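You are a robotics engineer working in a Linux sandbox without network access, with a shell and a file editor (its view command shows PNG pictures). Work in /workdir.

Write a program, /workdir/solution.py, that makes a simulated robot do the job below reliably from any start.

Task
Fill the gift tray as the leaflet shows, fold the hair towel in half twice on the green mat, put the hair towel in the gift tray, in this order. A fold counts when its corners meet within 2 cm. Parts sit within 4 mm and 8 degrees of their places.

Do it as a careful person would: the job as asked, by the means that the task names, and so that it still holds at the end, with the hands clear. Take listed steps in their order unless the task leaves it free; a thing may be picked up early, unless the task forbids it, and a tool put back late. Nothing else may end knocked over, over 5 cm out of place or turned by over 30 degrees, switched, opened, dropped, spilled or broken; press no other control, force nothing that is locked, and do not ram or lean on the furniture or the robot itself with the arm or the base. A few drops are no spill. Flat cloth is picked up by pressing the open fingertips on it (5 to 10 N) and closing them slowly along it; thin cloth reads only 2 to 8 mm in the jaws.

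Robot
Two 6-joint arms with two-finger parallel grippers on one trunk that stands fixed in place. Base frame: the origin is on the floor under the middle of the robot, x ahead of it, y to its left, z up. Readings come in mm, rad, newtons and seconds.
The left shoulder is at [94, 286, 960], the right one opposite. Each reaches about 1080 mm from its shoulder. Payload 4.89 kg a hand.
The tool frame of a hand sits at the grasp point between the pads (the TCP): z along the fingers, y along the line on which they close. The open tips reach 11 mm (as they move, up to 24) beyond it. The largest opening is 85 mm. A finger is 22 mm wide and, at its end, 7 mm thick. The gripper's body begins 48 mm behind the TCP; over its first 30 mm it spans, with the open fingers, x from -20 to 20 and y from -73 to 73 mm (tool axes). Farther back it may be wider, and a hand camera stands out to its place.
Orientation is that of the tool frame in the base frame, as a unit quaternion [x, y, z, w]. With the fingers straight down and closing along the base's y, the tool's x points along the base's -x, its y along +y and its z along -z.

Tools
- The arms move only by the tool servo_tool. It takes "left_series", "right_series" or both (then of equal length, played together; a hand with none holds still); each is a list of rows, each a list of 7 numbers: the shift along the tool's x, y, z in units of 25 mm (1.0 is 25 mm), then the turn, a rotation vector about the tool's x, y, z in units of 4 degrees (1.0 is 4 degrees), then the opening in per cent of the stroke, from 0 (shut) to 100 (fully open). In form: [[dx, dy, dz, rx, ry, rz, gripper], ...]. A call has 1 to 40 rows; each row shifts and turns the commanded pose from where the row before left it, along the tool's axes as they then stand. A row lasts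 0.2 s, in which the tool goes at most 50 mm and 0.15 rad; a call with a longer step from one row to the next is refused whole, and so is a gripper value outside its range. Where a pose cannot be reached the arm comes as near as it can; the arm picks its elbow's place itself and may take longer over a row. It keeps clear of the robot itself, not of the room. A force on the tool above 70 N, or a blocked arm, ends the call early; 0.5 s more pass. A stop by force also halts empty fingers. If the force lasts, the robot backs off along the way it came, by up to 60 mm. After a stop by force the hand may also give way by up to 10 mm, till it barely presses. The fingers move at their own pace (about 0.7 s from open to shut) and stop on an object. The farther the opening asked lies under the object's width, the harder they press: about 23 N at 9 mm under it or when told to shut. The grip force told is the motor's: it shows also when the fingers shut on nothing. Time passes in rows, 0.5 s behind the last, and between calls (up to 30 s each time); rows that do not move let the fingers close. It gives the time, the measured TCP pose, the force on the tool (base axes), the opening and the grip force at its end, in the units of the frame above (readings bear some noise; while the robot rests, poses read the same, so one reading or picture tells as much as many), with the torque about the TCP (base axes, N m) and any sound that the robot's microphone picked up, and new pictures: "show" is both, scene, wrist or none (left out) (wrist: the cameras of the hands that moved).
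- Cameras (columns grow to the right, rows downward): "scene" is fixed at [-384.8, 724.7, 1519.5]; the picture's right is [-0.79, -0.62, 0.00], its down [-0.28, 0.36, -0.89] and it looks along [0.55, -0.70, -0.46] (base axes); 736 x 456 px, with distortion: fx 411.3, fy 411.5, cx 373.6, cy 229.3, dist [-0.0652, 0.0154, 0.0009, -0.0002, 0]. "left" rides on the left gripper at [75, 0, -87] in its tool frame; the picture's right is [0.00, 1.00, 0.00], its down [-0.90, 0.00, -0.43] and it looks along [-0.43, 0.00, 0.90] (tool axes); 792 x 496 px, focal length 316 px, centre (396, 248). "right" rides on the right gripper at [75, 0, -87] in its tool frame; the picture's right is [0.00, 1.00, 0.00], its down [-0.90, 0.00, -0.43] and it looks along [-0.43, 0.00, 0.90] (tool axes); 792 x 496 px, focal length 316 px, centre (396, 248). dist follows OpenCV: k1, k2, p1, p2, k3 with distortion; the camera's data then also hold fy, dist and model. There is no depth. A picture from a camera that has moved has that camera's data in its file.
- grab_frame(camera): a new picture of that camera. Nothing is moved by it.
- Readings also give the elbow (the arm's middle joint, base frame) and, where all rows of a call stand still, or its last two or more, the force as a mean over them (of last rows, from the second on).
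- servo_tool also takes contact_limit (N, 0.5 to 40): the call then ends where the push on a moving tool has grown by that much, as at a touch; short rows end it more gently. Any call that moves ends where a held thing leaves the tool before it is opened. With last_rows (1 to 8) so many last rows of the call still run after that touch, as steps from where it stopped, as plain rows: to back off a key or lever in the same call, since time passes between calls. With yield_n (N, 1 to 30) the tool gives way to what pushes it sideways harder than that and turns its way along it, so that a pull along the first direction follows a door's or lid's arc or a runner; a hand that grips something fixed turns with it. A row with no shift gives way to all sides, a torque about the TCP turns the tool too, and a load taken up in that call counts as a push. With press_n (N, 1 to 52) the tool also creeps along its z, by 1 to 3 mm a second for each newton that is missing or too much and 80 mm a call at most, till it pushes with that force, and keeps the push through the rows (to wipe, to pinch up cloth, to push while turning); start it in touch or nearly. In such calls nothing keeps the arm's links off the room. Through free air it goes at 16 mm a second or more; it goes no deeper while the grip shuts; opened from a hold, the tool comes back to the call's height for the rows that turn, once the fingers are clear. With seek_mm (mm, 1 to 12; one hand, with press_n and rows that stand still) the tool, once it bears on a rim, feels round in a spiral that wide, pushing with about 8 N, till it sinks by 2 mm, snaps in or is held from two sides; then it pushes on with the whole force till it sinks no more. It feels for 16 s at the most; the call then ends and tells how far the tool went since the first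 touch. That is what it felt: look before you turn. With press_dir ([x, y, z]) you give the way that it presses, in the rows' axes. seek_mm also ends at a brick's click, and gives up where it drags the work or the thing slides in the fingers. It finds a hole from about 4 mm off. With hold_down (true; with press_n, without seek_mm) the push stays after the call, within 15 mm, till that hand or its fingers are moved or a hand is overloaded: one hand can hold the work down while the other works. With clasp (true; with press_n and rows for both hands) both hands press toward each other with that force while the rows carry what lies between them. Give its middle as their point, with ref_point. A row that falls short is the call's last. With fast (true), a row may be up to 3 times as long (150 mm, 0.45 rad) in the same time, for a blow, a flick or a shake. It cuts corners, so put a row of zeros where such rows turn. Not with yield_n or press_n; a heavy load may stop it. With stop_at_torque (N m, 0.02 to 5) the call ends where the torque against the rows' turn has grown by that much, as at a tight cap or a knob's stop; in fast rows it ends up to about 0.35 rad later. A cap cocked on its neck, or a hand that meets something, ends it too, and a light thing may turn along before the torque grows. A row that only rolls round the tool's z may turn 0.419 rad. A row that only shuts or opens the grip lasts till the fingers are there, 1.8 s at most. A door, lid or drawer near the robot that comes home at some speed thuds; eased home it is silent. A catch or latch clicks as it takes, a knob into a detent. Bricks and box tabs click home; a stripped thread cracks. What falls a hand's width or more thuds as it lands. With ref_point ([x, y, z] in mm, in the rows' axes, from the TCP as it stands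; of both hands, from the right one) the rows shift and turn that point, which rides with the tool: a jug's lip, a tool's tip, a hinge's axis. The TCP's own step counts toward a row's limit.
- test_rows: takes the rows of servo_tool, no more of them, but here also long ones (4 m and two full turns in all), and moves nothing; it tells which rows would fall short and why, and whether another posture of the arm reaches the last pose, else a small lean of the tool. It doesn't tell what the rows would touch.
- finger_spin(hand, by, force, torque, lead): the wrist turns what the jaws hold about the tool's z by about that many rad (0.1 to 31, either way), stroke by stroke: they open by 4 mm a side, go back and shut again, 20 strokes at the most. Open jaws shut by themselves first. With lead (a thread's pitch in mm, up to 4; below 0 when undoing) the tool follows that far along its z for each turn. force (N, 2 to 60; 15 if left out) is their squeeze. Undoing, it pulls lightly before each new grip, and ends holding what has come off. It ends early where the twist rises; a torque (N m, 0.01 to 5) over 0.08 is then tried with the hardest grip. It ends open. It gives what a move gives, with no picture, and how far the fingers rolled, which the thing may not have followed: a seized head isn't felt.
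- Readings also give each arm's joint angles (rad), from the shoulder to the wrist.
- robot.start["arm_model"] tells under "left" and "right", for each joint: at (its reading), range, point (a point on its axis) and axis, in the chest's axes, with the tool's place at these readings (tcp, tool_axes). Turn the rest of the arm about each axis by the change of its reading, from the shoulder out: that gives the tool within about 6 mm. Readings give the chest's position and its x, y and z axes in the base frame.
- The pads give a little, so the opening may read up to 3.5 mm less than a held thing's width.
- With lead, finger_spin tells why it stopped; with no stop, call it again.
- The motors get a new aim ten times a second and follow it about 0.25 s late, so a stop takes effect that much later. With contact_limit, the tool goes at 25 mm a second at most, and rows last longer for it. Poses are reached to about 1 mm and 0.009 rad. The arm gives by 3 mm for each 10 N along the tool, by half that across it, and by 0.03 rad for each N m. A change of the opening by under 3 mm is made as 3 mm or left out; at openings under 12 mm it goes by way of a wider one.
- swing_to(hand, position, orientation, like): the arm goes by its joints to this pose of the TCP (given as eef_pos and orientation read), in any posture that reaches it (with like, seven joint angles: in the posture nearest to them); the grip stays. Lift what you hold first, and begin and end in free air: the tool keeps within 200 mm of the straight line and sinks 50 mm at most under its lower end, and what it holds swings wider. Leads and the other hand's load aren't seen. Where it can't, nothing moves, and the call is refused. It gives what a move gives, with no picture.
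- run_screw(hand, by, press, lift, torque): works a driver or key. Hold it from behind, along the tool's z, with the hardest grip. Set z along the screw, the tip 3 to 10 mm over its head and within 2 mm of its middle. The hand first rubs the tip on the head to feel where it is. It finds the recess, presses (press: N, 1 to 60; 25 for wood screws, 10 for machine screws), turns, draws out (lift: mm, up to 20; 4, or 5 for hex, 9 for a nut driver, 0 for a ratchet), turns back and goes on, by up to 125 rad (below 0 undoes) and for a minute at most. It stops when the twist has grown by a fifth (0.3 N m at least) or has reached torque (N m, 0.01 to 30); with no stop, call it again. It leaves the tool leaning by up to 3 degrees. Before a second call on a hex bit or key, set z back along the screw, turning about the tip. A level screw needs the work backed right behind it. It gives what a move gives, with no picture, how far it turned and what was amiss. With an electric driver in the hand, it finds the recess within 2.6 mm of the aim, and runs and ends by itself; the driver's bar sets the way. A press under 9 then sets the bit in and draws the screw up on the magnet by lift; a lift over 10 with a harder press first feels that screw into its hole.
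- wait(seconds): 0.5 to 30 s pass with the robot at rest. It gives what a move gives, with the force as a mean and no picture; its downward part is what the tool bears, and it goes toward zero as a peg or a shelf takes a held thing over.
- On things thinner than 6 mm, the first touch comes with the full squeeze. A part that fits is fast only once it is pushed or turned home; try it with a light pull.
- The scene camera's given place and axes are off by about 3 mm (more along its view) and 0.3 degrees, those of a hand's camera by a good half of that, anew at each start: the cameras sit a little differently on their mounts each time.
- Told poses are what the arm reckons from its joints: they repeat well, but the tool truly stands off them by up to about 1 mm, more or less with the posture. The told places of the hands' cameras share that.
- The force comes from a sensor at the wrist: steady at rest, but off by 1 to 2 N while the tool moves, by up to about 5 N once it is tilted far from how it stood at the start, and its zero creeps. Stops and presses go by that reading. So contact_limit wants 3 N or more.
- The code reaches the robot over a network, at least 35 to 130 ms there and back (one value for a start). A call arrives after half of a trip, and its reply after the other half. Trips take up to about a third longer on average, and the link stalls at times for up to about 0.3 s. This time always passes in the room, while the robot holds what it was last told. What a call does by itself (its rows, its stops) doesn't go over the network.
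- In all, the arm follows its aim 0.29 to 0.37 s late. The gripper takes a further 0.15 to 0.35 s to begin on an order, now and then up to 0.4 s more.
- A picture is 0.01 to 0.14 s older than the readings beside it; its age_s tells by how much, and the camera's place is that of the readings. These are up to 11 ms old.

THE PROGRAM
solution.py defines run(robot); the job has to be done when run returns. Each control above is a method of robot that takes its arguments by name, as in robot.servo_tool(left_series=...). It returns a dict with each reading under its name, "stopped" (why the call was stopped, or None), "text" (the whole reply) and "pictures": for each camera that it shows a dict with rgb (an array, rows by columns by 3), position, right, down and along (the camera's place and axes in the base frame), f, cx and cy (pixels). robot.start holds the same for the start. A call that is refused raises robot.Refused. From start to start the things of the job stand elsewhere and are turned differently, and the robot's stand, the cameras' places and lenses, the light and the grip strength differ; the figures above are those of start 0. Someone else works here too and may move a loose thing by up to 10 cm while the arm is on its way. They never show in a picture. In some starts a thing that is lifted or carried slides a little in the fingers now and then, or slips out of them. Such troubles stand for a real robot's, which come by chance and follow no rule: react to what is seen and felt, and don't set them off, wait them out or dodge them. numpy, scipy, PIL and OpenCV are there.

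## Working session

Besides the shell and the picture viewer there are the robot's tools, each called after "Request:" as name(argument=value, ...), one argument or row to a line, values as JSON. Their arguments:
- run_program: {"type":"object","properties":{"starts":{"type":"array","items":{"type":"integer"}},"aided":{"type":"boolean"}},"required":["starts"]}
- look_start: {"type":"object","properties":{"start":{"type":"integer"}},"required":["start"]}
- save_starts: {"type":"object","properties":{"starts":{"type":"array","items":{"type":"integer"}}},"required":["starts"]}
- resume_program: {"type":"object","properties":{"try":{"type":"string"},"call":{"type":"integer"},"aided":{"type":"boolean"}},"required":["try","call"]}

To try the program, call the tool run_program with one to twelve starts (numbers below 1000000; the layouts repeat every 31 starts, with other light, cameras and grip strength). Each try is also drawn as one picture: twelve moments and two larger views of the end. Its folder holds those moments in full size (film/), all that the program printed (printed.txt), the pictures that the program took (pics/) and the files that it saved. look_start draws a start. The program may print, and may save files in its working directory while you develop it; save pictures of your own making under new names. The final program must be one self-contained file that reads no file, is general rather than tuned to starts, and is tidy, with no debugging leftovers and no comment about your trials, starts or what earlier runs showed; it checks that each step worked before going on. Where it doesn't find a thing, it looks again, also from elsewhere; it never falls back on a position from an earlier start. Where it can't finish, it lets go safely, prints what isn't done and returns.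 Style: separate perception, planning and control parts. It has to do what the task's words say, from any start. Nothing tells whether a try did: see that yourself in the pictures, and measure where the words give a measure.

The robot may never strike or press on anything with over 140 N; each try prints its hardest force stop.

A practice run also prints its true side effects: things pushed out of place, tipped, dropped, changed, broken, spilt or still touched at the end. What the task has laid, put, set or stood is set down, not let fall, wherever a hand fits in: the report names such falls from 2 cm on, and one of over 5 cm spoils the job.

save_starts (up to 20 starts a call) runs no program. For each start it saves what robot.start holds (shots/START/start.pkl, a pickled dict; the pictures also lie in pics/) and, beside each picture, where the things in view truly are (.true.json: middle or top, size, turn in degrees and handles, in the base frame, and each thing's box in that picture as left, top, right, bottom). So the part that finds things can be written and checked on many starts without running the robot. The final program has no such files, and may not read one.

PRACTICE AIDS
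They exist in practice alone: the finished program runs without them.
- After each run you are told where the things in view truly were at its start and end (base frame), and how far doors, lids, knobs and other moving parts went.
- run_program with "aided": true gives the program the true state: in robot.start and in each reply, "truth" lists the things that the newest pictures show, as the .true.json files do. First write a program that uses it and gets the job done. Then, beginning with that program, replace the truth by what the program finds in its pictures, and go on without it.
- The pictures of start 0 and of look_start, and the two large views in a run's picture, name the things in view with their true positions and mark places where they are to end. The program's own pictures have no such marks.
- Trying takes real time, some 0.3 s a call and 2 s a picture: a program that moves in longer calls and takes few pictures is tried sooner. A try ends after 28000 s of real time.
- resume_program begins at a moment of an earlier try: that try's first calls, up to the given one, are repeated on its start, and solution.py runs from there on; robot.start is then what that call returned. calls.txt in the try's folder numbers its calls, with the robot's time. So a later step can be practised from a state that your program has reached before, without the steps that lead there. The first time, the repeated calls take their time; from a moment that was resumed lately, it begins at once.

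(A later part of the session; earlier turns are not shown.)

```bash
cd /workdir && sed -n 100,118p src_v1/g_towel.py; for r in 1 12 28 6 7 8; do cat runs/037_start$r/printed.txt | grep -E "open|^t" | cut -c1-135 | sed 's/\[\[.*//' ; echo; done | head -60
```

```text
        share = cloth.area / (TOWEL_WIDTH * TOWEL_LENGTH)
        doubled = share < 0.66 and share < self.share + 0.06
        self.take({spreading.hand: spreading.grip for spreading in both}, 45, (NIP, PINCH) if doubled else (PINCH, GRASP))
        self.share = 0.0 if doubled else share
        note('nip' * doubled, end='')
        note_open(self, both)
        hands.move({spreading.hand: [spreading.grip.raised(SAFE)] for spreading in both}, 150)
        hands.move(ways(half, np.s_[:1]), 150, eased=True)
        hands.play(hands.tracks(ways(197, np.s_[:1]), 12), contact_limit=3.5)
        half = min(length(hands.pose("left").p - hands.pose("right").p) / 2 - 2, 195)
        note_held(self, f'half {half:.0f}')
        hands.move(ways(half, np.s_[1:2]), 150, eased=True)
        hands.move(ways(half, np.s_[2:]), 130, eased=True)
        self.held.append([hands.aim[h].p[:2] for h in HANDS])
        self.expected, self.away = place.o, place.u
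        hands.set_jaws(dict.fromkeys(HANDS, 30), rest=1)
        hands.move({h: [hands.aim[h].shifted(at(-20 * self.place.u, 90))] for h in HANDS}, 150)



t16 a0.32 (8,40) 
  open-1 [(3,29),(1,31)] [6.8, 6.5];  half 195 [4.9, 6.5];t73 a0.54  
  open+1 [(2,34),(1,33)] [4.2, 9.1];  half 167 [4.2, 4.2];t112 a1.00 (5,11) [271,278,416,403] 
nip  open-1 [(2,28),(0,121)] [6.8, 7.6];  half 186 [3.4, 5.3];t203 a0.67  
  open+1 [(3,34),(0,37)] [6.5, 6.8];  half 167 [6.1, 6.1];t251 a1.00 (4,10) [274,275,416,402] 
nip  open-1 [(2,119),(1,19)] [7.2, 4.2];  half 192 [2.3, 3.4];t358 a0.72  
  open+1 [(2,33),(1,34)] [4.2, 6.8];  half 167 [4.2, 5.7];t403 a0.99 (3,13) [275,270,417,376] 
  open+1 [(2,33),(1,33)] [8.0, 4.2];  half 156 [8.0, 3.4];t449 a0.98 (7,16) [272,269,415,372] 
  open-1 [(3,34),(0,31)] [5.3, 4.2];  half 174 [5.3, 4.2];t494 a1.00 (5,8) [273,273,408,415] 
nip  open-1 [(2,27),(0,119)] [3.4, 3.4];  half 184 [3.4, 3.4];t588 a0.70  
  open+1 [(3,35),(0,36)] [5.7, 6.5];  half 166 [5.3, 4.2];

t14 a0.37  
  open-1 [(3,30),(1,35)] [10.8, 6.4];  half 194 [4.0, 6.4];t64 a0.54  
  open+1 [(2,33),(1,41)] [4.4, 7.6];  half 152 [4.0, 6.4];t103 a0.96 (9,17) [262,277,401,390] 
  open+1 [(2,35),(1,34)] [4.4, 4.4];  half 166 [4.0, 4.4];t146 a1.00 (6,12) [276,277,416,403] 
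 FORCEDnip  open+1 [(2,29),(0,18)] [6.4, 4.0];  half 175 [2.4, 4.0];t232 a0.99 (5,10) [275,272,415,402] 
  MISS l 0.0 [];  MISS r 0.0 [8.4];nip  open-1 [(3,91),(0,121)] [7.2, 4.8];SETBACK stopped in row 4 (right hand): the held thing left t
t361 a0.29 (10,18) [153,137,209,221] S59 

t15 a0.35  
  MISS r 0.0 [10.8];  open-1 [(3,32),(1,31)] [10.8, 7.2];  half 181 [5.0, 3.6];t76 a0.56  
  open+1 [(2,34),(1,58)] [6.5, 10.1];  half 165 [6.5, 9.7];t124 a0.69  
  open-1 [(3,33),(0,27)] [8.6, 7.2];  half 174 [8.6, 6.5];t170 a0.79 (5,11) [206,230,404,411] 
  open+1 [(2,32),(1,32)] [6.5, 8.3];  half 169 [4.3, 4.0];t217 a0.92 (6,17) [241,280,409,391] 
  open-1 [(3,33),(0,31)] [6.8, 7.9];  half 167 [4.0, 6.1];t267 a0.99 (14,9) [273,275,401,416] 
 FORCEDnip  open+1 [(2,29),(0,22)] [7.9, 6.8];  half 176 [4.0, 3.6];t357 a1.00 (5,11) [272,272,417,408] 

t15 a0.35  
  open+1 [(3,32),(1,39)] [4.3, 8.8];  half 195 [4.0, 8.5];t67 a0.51  
  open-1 [(3,36),(0,33)] [4.3, 4.3];  half 167 [4.3, 4.0];t110 a0.99 (4,11) [270,272,404,417] 
 FORCEDnip  open+1 [(2,26),(0,22)] [6.8, 4.0];  half 175 [2.9, 3.6];t199 a0.99 (3,10) [268,273,415,399] 
cat: runs/037_start1/printed.txt: No such file or directory
cat: runs/037_start12/printed.txt: No such file or directory
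```

```bash
cd /workdir && wc -l src/*.py dev/*.py
```

```text
   162 src/a_base.py
   214 src/b_see.py
   145 src/c_cloth.py
   197 src/d_plan.py
   279 src/d_plan2.py
   141 src/e_control.py
   149 src/f_tray.py
   213 src/g_towel.py
    24 src/h_run.py
     1 dev/cfg.py
     3 dev/crop.py
    76 dev/dry.py
    10 dev/dry4.py
    19 dev/e1.py
    88 dev/e10.py
    53 dev/e11.py
    31 dev/e12.py
    96 dev/e13.py
    83 dev/e14.py
    20 dev/e15.py
    12 dev/e16.py
    20 dev/e2.py
    18 dev/e3.py
    18 dev/e4.py
    29 dev/e5.py
    19 dev/e6.py
    21 dev/e7.py
    20 dev/e8.py
    61 dev/e9.py
    28 dev/fake.py
    31 dev/fitcoll.py
    31 dev/fitcoll2.py
    11 dev/fitcoll3.py
    17 dev/geo.py
    14 dev/heaps.py
    62 dev/lib0.py
     4 dev/load.py
     1 dev/model.py
    17 dev/mont.py
    25 dev/note.py
   120 dev/p1_base.py
    77 dev/p2_control.py
     3 dev/sub.py
    15 dev/summ.py
    12 dev/t2.py
    28 dev/t_close.py
    14 dev/t_col.py
    13 dev/t_end.py
    11 dev/t_f1.py
    26 dev/t_heap.py
    14 dev/t_held.py
    14 dev/t_iv.py
    14 dev/t_kin.py
    10 dev/t_layout.py
    21 dev/t_pre.py
    11 dev/t_reach.py
    35 dev/t_rim.py
    33 dev/t_run.py
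    25 dev/t_sliver.py
    19 dev/t_st.py
    16 dev/t_st2.py
    12 dev/t_stow.py
    29 dev/t_strip.py
    15 dev/t_wall.py
     8 dev/truth.py
     8 dev/x1.py
    32 dev/x2.py
    22 dev/x3.py
    17 dev/x4.py
    18 dev/x4head.py
    20 dev/x5.py
   140 dev/x_cloth.py
    86 dev/x_common.py
  3401 total
```

```bash
cd /workdir && cat src/a_base.py src/g_towel.py
```

```text
"""Fill the gift tray, fold the hair towel twice on the mat and lay it in the tray."""

import collections
import itertools
from dataclasses import dataclass

import cv2
import numpy as np
from scipy import ndimage, optimize
from scipy.spatial.transform import Rotation

HANDS = ("left", "right")
SIDE = {"left": 1, "right": -1}
UP = np.array([0.0, 0.0, 1.0])
DEG = np.pi / 180

# Sizes of the things and of the gripper, in mm. On the table, u points to the back and v to the left.
TABLE = 740.0
MAT_TOP = TABLE + 2
MAT_SIZE = (336.0, 480.0)
MAT_COLOUR = np.array([76.0, 100.0, 86.5])
TABLE_EDGE, LEAFLET_FOOT, LEAFLET_HEIGHT, WALL = -193.0, 236.0, 268.0, 510.0  # along u, from the mat's middle
TRAY_SIZE = (268.0, 268.0)
TRAY_FLOOR = TABLE + 5
TRAY_RIM = TABLE + 35
WELL_RIM = TABLE + 26
POCKET_RIM = TABLE + 21.5
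WELL_RADIUS = 19.9
WELL_ROW = -99.0
POCKET_SIZE = (36.0, 58.0)
DIVIDER = -65.8
BAY = 34.0
BAY_SIZE = (190.0, 258.0)
BOTTLE_RADIUS, BOTTLE_HEIGHT, SHOULDER_HEIGHT, CAP_RADIUS = 16.0, 84.0, 64.0, 11.5
SOAP_SIZE = (28.0, 50.0, 40.0)
TOWEL_WIDTH, TOWEL_LENGTH, LAYER = 272.0, 415.0, 6.0
STROKE = 85.0
FINGER_TIP = 21.0
CAMERA = np.array([75.0, 0.0, -87.0])


@dataclass(frozen=True)
class Part:
    name: str
    hue: float | None
    seat: float


# The leaflet's order, with each bottle's hue and each part's place along the tray's front row.
PARTS = (Part("shampoo", 120.0, 98.0), Part("conditioner", 285.0, 40.0),
         Part("shower gel", 208.0, -18.0), Part("soap", None, -89.7))


class Setback(Exception):
    """A step did not work out and has to be tried again or given up."""


# ================================================================ geometry

def unit(v):
    v = np.asarray(v, float)
    return v / max(np.linalg.norm(v), 1e-9)


def length(v):
    return float(np.linalg.norm(v))


def heading(angle):
    return np.array([np.cos(angle), np.sin(angle)])


def bearing(v):
    return float(np.arctan2(v[1], v[0]))


def leftward(v):
    return np.array([-v[1], v[0]])


def wrap(angle, period=2 * np.pi):
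    return (angle + period / 2) % period - period / 2


def at(xy, z):
    """Points on the table, lifted to a height."""
    xy = np.asarray(xy, float)[..., :2]
    return np.concatenate([xy, np.broadcast_to(z, xy.shape[:-1])[..., None]], axis=-1)


def turn(axis, angle):
    return Rotation.from_rotvec(unit(axis) * angle).as_matrix()


def swing(direction, angle):
    """The turn that swings a downward finger's tip toward a level direction."""
    return turn(np.cross(at(direction, 0.0), UP), angle)


def tool_axes(yaw, tilt=0.0):
    """Fingers down, the camera facing `yaw`; `tilt` swings the fingertips that way too."""
    return swing(heading(yaw), tilt) @ turn(UP, yaw) @ np.diag([-1.0, 1.0, -1.0])


def other_hand(hand):
    return HANDS[1 - HANDS.index(hand)]


@dataclass
class Frame:
    """A place and a direction on the table."""
    o: np.ndarray
    yaw: float

    @property
    def u(self):
        return heading(self.yaw)

    @property
    def v(self):
        return leftward(self.u)

    def point(self, u, v):
        return self.o + np.multiply.outer(u, self.u) + np.multiply.outer(v, self.v)

    def local(self, xy):
        return (np.asarray(xy)[..., :2] - self.o) @ np.array([self.u, self.v]).T

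    def moved(self, u, v, angle=0.0):
        return Frame(self.point(u, v), self.yaw + angle)

    def facing(self, direction, period=np.pi):
        """The same rectangle, with the one of its like directions that is nearest to a given one."""
        return Frame(self.o, bearing(direction) + wrap(self.yaw - bearing(direction), period))

    def holds(self, xy, size):
        return (np.abs(self.local(xy)) < np.array(size) / 2).all(-1)

    def corners(self, size):
        return self.point(np.array([-1, 1, 1, -1]) * size[0] / 2, np.array([-1, -1, 1, 1]) * size[1] / 2)


@dataclass
class Pose:
    p: np.ndarray
    R: np.ndarray

    def shifted(self, by):
        return Pose(self.p + by, self.R)

    def raised(self, z):
        return Pose(at(self.p, z), self.R)

    def toward(self, other, share):
        spin = Rotation.from_matrix(self.R.T @ other.R).as_rotvec()
        return Pose(self.p + share * (other.p - self.p),
                    self.R @ Rotation.from_rotvec(share * spin).as_matrix())

    def angle_to(self, other):
        return float(np.arccos(np.clip((np.trace(self.R.T @ other.R) - 1) / 2, -1, 1)))


class Folder:
    """Spreads the towel, folds it twice and tows it into the tray, going by what it looks like after each step."""

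    LOOK_HEIGHT = 450.0
    # The towel's width and length after no, one and two folds, and by how much each may be off.
    SHAPES = (((TOWEL_WIDTH, TOWEL_LENGTH), (13, 24)),
              ((TOWEL_WIDTH / 2 + 6, TOWEL_LENGTH + 5), (10, 20)),
              ((TOWEL_WIDTH / 2 + 7, TOWEL_LENGTH / 2 + 9), (14, 14)))

    def __init__(self, hands, bench):
        self.hands, self.bench, self.room = hands, bench, hands.room
        self.place = plan_place(self.room.mat)
        self.watcher = self.room.nearest(self.place.o)[0]
        self.expected, self.away = self.room.mat.o, self.place.u
        self.held, self.missed = [], []
        self.share = 0.0
        self.folds = 0

    def calibrate(self):
        corners = self.room.mat.corners(np.array(MAT_SIZE) - 120)
        spot = min(corners, key=lambda xy: length(xy - self.room.arms[self.watcher].base[:2]))
        self.hands.calibrate(self.watcher, spot, self.LOOK_HEIGHT)

    def inspect(self):
        """The towel's outline, from more than one place where a first view does not hold all of it."""
        hands, views, target = self.hands, [], self.expected
        for attempt in range(4):
            views.append(hands.look(target, self.LOOK_HEIGHT + 20 * attempt, [bearing(self.away)], [self.watcher],
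                                    slants=(10, 17, 24, 32, 40), lead=10.0, jaws=dict.fromkeys(HANDS, 0.0)))
            if any(hands.holds_cloth(h) for h in HANDS):
                raise Setback("the towel hangs from the fingers")
            cloth = Cloth(views, self.room.mat, MAT_TOP + 4, lambda xy: ~self.room.tray.holds(xy, np.add(TRAY_SIZE, 10)))
            if cloth.found and cloth.hidden.mean() < 0.01:
                break
            target = cloth.outline[cloth.hidden].mean(0) if cloth.found else self.room.mat.point(0, 150 * (-1) ** attempt)
        if not cloth.found:
            raise Setback("the towel is not to be seen")
        self.expected = cloth.centre
        return cloth

    def step(self):
        """Do what the towel's present shape calls for, or spread it anew; the last step leaves it in the tray."""
        cloth = self.inspect()
        sheet = cloth.sheet(self.away)
        note_cloth(self, cloth, sheet)
        actions = self.fold_lengthwise, self.fold_crosswise, self.stow
        for folds in range(min(self.folds, 2) + 1):
            if sheet and sheet.measures(*self.SHAPES[folds]) and actions[folds](sheet):
                self.folds = folds + 1
                return
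        self.folds = 0
        self.open_out(cloth)

    def take(self, grips, height, openings, lean=(0.0, 0.0)):
        """Pinch the cloth at each grip, feeling for it from a height; each opening is tried in turn."""
        hands = self.hands
        hands.travel([{h: grip.shifted(height * UP) for h, grip in grips.items()}], dict.fromkeys(grips, openings[0]))
        for hand, grip in grips.items():
            hands.feel(hand, pressed(grip), 4)
        for hand, grip in grips.items():
            further = list(openings[1:])
            while not hands.pinch(hand, lean):
                note_held(self, f'MISS {hand[0]} {hands.opening(hand)}')
                if not further:
                    self.missed.append(grip.p[:2])
                    raise Setback("the fingers did not get hold of the towel")
                hands.set_jaws({hand: NIP}, rest=1)
                hands.move({hand: [grip.raised(hands.aim[hand].p[2] + 20)]}, 100)
                hands.set_jaws({hand: further.pop(0)}, rest=1)
                hands.feel(hand, pressed(grip), 4)
        self.missed = []

    def carry(self, ways, speed):
        """Move hands that hold the towel, and see that they still do."""
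        self.hands.move(ways, speed, eased=True)
        if not all(self.hands.holds_cloth(hand) for hand in ways):
            raise Setback("the towel slipped from the fingers")

    def slide(self, start, goal):
        """Push the towel over the mat with two fingertips."""
        hands = self.hands
        hand, first, last = plan_slide(self.room, start, goal)
        hands.travel([{hand: first}], {hand: 70})
        note_held(self, f'slide {hand[0]} {start.local(goal.o).round()} {wrap(goal.yaw - start.yaw) / DEG:.0f}')
        hands.feel(hand, pressed(first), 3)
        hands.move({hand: [last.raised(hands.aim[hand].p[2])]}, 70, eased=True,
                   press_n=3, press_dir=[float(v) for v in -first.R[2]])
        hands.move({hand: [hands.aim[hand].raised(SAFE)]}, 120)
        self.expected = goal.o

    def open_out(self, cloth):
        """Lift the towel by two corners, stretch the cloth between them and trail it on to the mat."""
        hands, place = self.hands, self.place
        pairs = corner_pairs(cloth, place, self.held, self.missed)
        astray = length(cloth.centre - place.o) > 40
        plan = plan_opening(self.room, place, pairs[:1] if astray else pairs[:5])
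        if plan is None:
            return self.slide(Frame(cloth.centre, place.yaw), place.moved(0, 0, 0 if astray else 30 * DEG))
        both, half = plan

        def ways(half, part):
            return {spreading.hand: spreading.way(half)[part] for spreading in both}

        share = cloth.area / (TOWEL_WIDTH * TOWEL_LENGTH)
        doubled = share < 0.66 and share < self.share + 0.06
        self.take({spreading.hand: spreading.grip for spreading in both}, 45, (NIP, PINCH) if doubled else (PINCH, GRASP))
        self.share = 0.0 if doubled else share
        note('nip' * doubled, end='')
        note_open(self, both)
        self.carry({spreading.hand: [spreading.grip.raised(SAFE)] for spreading in both}, 150)
        self.carry(ways(half, np.s_[:1]), 150)
        widest = 195 if min(hands.opening(h) for h in HANDS) > 3.6 else 176
        hands.play(hands.tracks(ways(widest, np.s_[:1]), 12), contact_limit=3.5)
        tips = [hands.pose(h).p + FINGER_TIP * hands.pose(h).R[:, 2] for h in HANDS]
        half = min(length(tips[0] - tips[1]) / 2 - 2, widest)
        note_held(self, f'half {half:.0f}')
        self.carry(ways(half, np.s_[1:2]), 150)
        hands.move(ways(half, np.s_[2:]), 130, eased=True)
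        self.held.append([spreading.way(half)[-1].p[:2] for spreading in both])
        self.expected, self.away = place.o, place.u
        hands.set_jaws(dict.fromkeys(HANDS, 30), rest=1)
        hands.move({h: [drawn_back(hands.aim[h], 20, 90)] for h in HANDS}, 150)

    def fold_lengthwise(self, sheet):
        """Lift the towel by its long middle line, so that the halves hang together, and lay them down."""
        hands = self.hands
        plan = plan_lengthwise_fold(self.room, sheet)
        if plan is None:
            return False
        ways, strip = plan
        self.take({h: way[0] for h, way in ways.items()}, 14, (PINCH, GRASP))
        self.held, self.share = [strip.point(np.array([-60, -60]), np.array([190, -190]))] * 2, 1.0
        note_held(self, 'f1')
        self.carry({h: way[1:-4] for h, way in ways.items()}, 120)
        self.carry({h: way[-4:] for h, way in ways.items()}, 120)
        self.expected, self.away = strip.o, strip.u
        hands.set_jaws({h: max(16, 2.75 * hands.opening(h) + 3) for h in HANDS}, rest=1)
        hands.move({h: [drawn_back(hands.aim[h], 35, 14)] for h in HANDS}, 100)
        hands.move({h: [drawn_back(hands.aim[h], 10, 70)] for h in HANDS}, 100, dict.fromkeys(HANDS, 36))
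        return True

    def fold_crosswise(self, strip):
        """Carry the left end of the strip over to the right one, and pull it on till the stripe lies in the fold."""
        hands = self.hands
        plan = plan_crosswise_fold(self.room, strip)
        if plan is None:
            return False
        hand = plan.hand
        self.held, self.share = [], 1.0
        self.take({hand: plan.grip}, 14, [GRASP], -strip.frame.v)
        note_held(self, f'f2 {note_f2}')
        self.carry({hand: plan.arc}, 130)
        pulled = 0.0
        while pulled < plan.PULL and stripe_showing(hands.view(hand), plan.frame) < TUNE['sliver']:
            pulled += 4.0
            self.carry({hand: [plan.further(pulled)]}, 100)
        note(f' pulled {pulled:.0f}', end='')
        self.expected = strip.frame.point(0, -TOWEL_LENGTH / 4)
        hands.play({hand: [plan.further(pulled + gone) for gone in (0, 5, 12, 18, 20)]}, {hand: [20, 34, 46, 50, 50]})
        if TUNE['stroke']:
            hands.move({hand: [plan.further(TUNE['short']), plan.further(TUNE['short'] + 8, 40)]}, 80)
        else:
            hands.move({hand: [plan.further(pulled + 20, 60)]}, 100)
        note_rel(self, hand)
        self.sweep(plan.frame)
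        return True

    def sweep(self, frame):
        """Brush forward any end that lies folded back on top."""
        plan = plan_sweep(self.room, frame)
        if plan:
            hand, way = plan
            self.hands.travel([{hand: way[0]}], {hand: 56})
            self.hands.move({hand: way[1:]}, 80)

    def stow(self, packet):
        """Take the folded towel by its spine and tow it over the tray's wall into the bay."""
        hands, opening, onward = self.hands, 42.0, packet.frame.v
        self.bench.look_at_tray()
        tray = self.room.tray
        plan = plan_stowing(self.room, packet, tray)
        if plan is None:
            return False
        hand, ready, ways = plan
        hands.travel([{hand: ready}], {hand: opening})
        hands.feel(hand, ready.shifted(-16 * UP), 3, 20)
        hands.move({hand: [hands.aim[hand].shifted(at(-28 * onward, 1))]}, 60)
        jaws = np.r_[np.linspace(opening, 0, 7)[1:], 0, 0, 0]
        shut = opening - np.maximum(np.r_[opening, jaws[:-1]], 12)
        hands.play({hand: [hands.aim[hand].shifted(at(-0.354 * gone * onward, -0.27 * gone)) for gone in shut]}, {hand: jaws})
        note_held(self, f'spine {hand[0]}')
        if hands.opening(hand) < 4:
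            raise Setback("the fingers did not get hold of the folded towel")
        for way, speed in zip(ways, (100, 100, 60)):
            self.carry({hand: way}, speed)
            note_rel(self, hand)
        end = hands.aim[hand]
        hands.play({hand: [end.shifted(rise * UP) for rise in (0, 2, 4, 4)]}, {hand: [20, 24, 24, 24]})
        hands.move({hand: ways[-1]}, 100)
        self.expected = tray.point(BAY, 0)
        return True

    def lay_back(self):
        """After a setback: trail what is still held on to the mat, let go and rise."""
        hands = self.hands
        for hand in sorted(HANDS, key=lambda h: (hands.holds_cloth(h), hands.aim[h].p[2])):
            if hands.holds_cloth(hand) and hands.aim[hand].p[2] > TABLE + 70 and not hands.holds_cloth(other_hand(hand)):
                hands.move({hand: plan_laying_back(self.room, hand, hands.aim[hand], self.place)}, 130, eased=True)
                self.expected = self.place.o
            hands.set_jaws({hand: max(hands.jaws[hand], 35)})
            hands.withdraw(hand)
```

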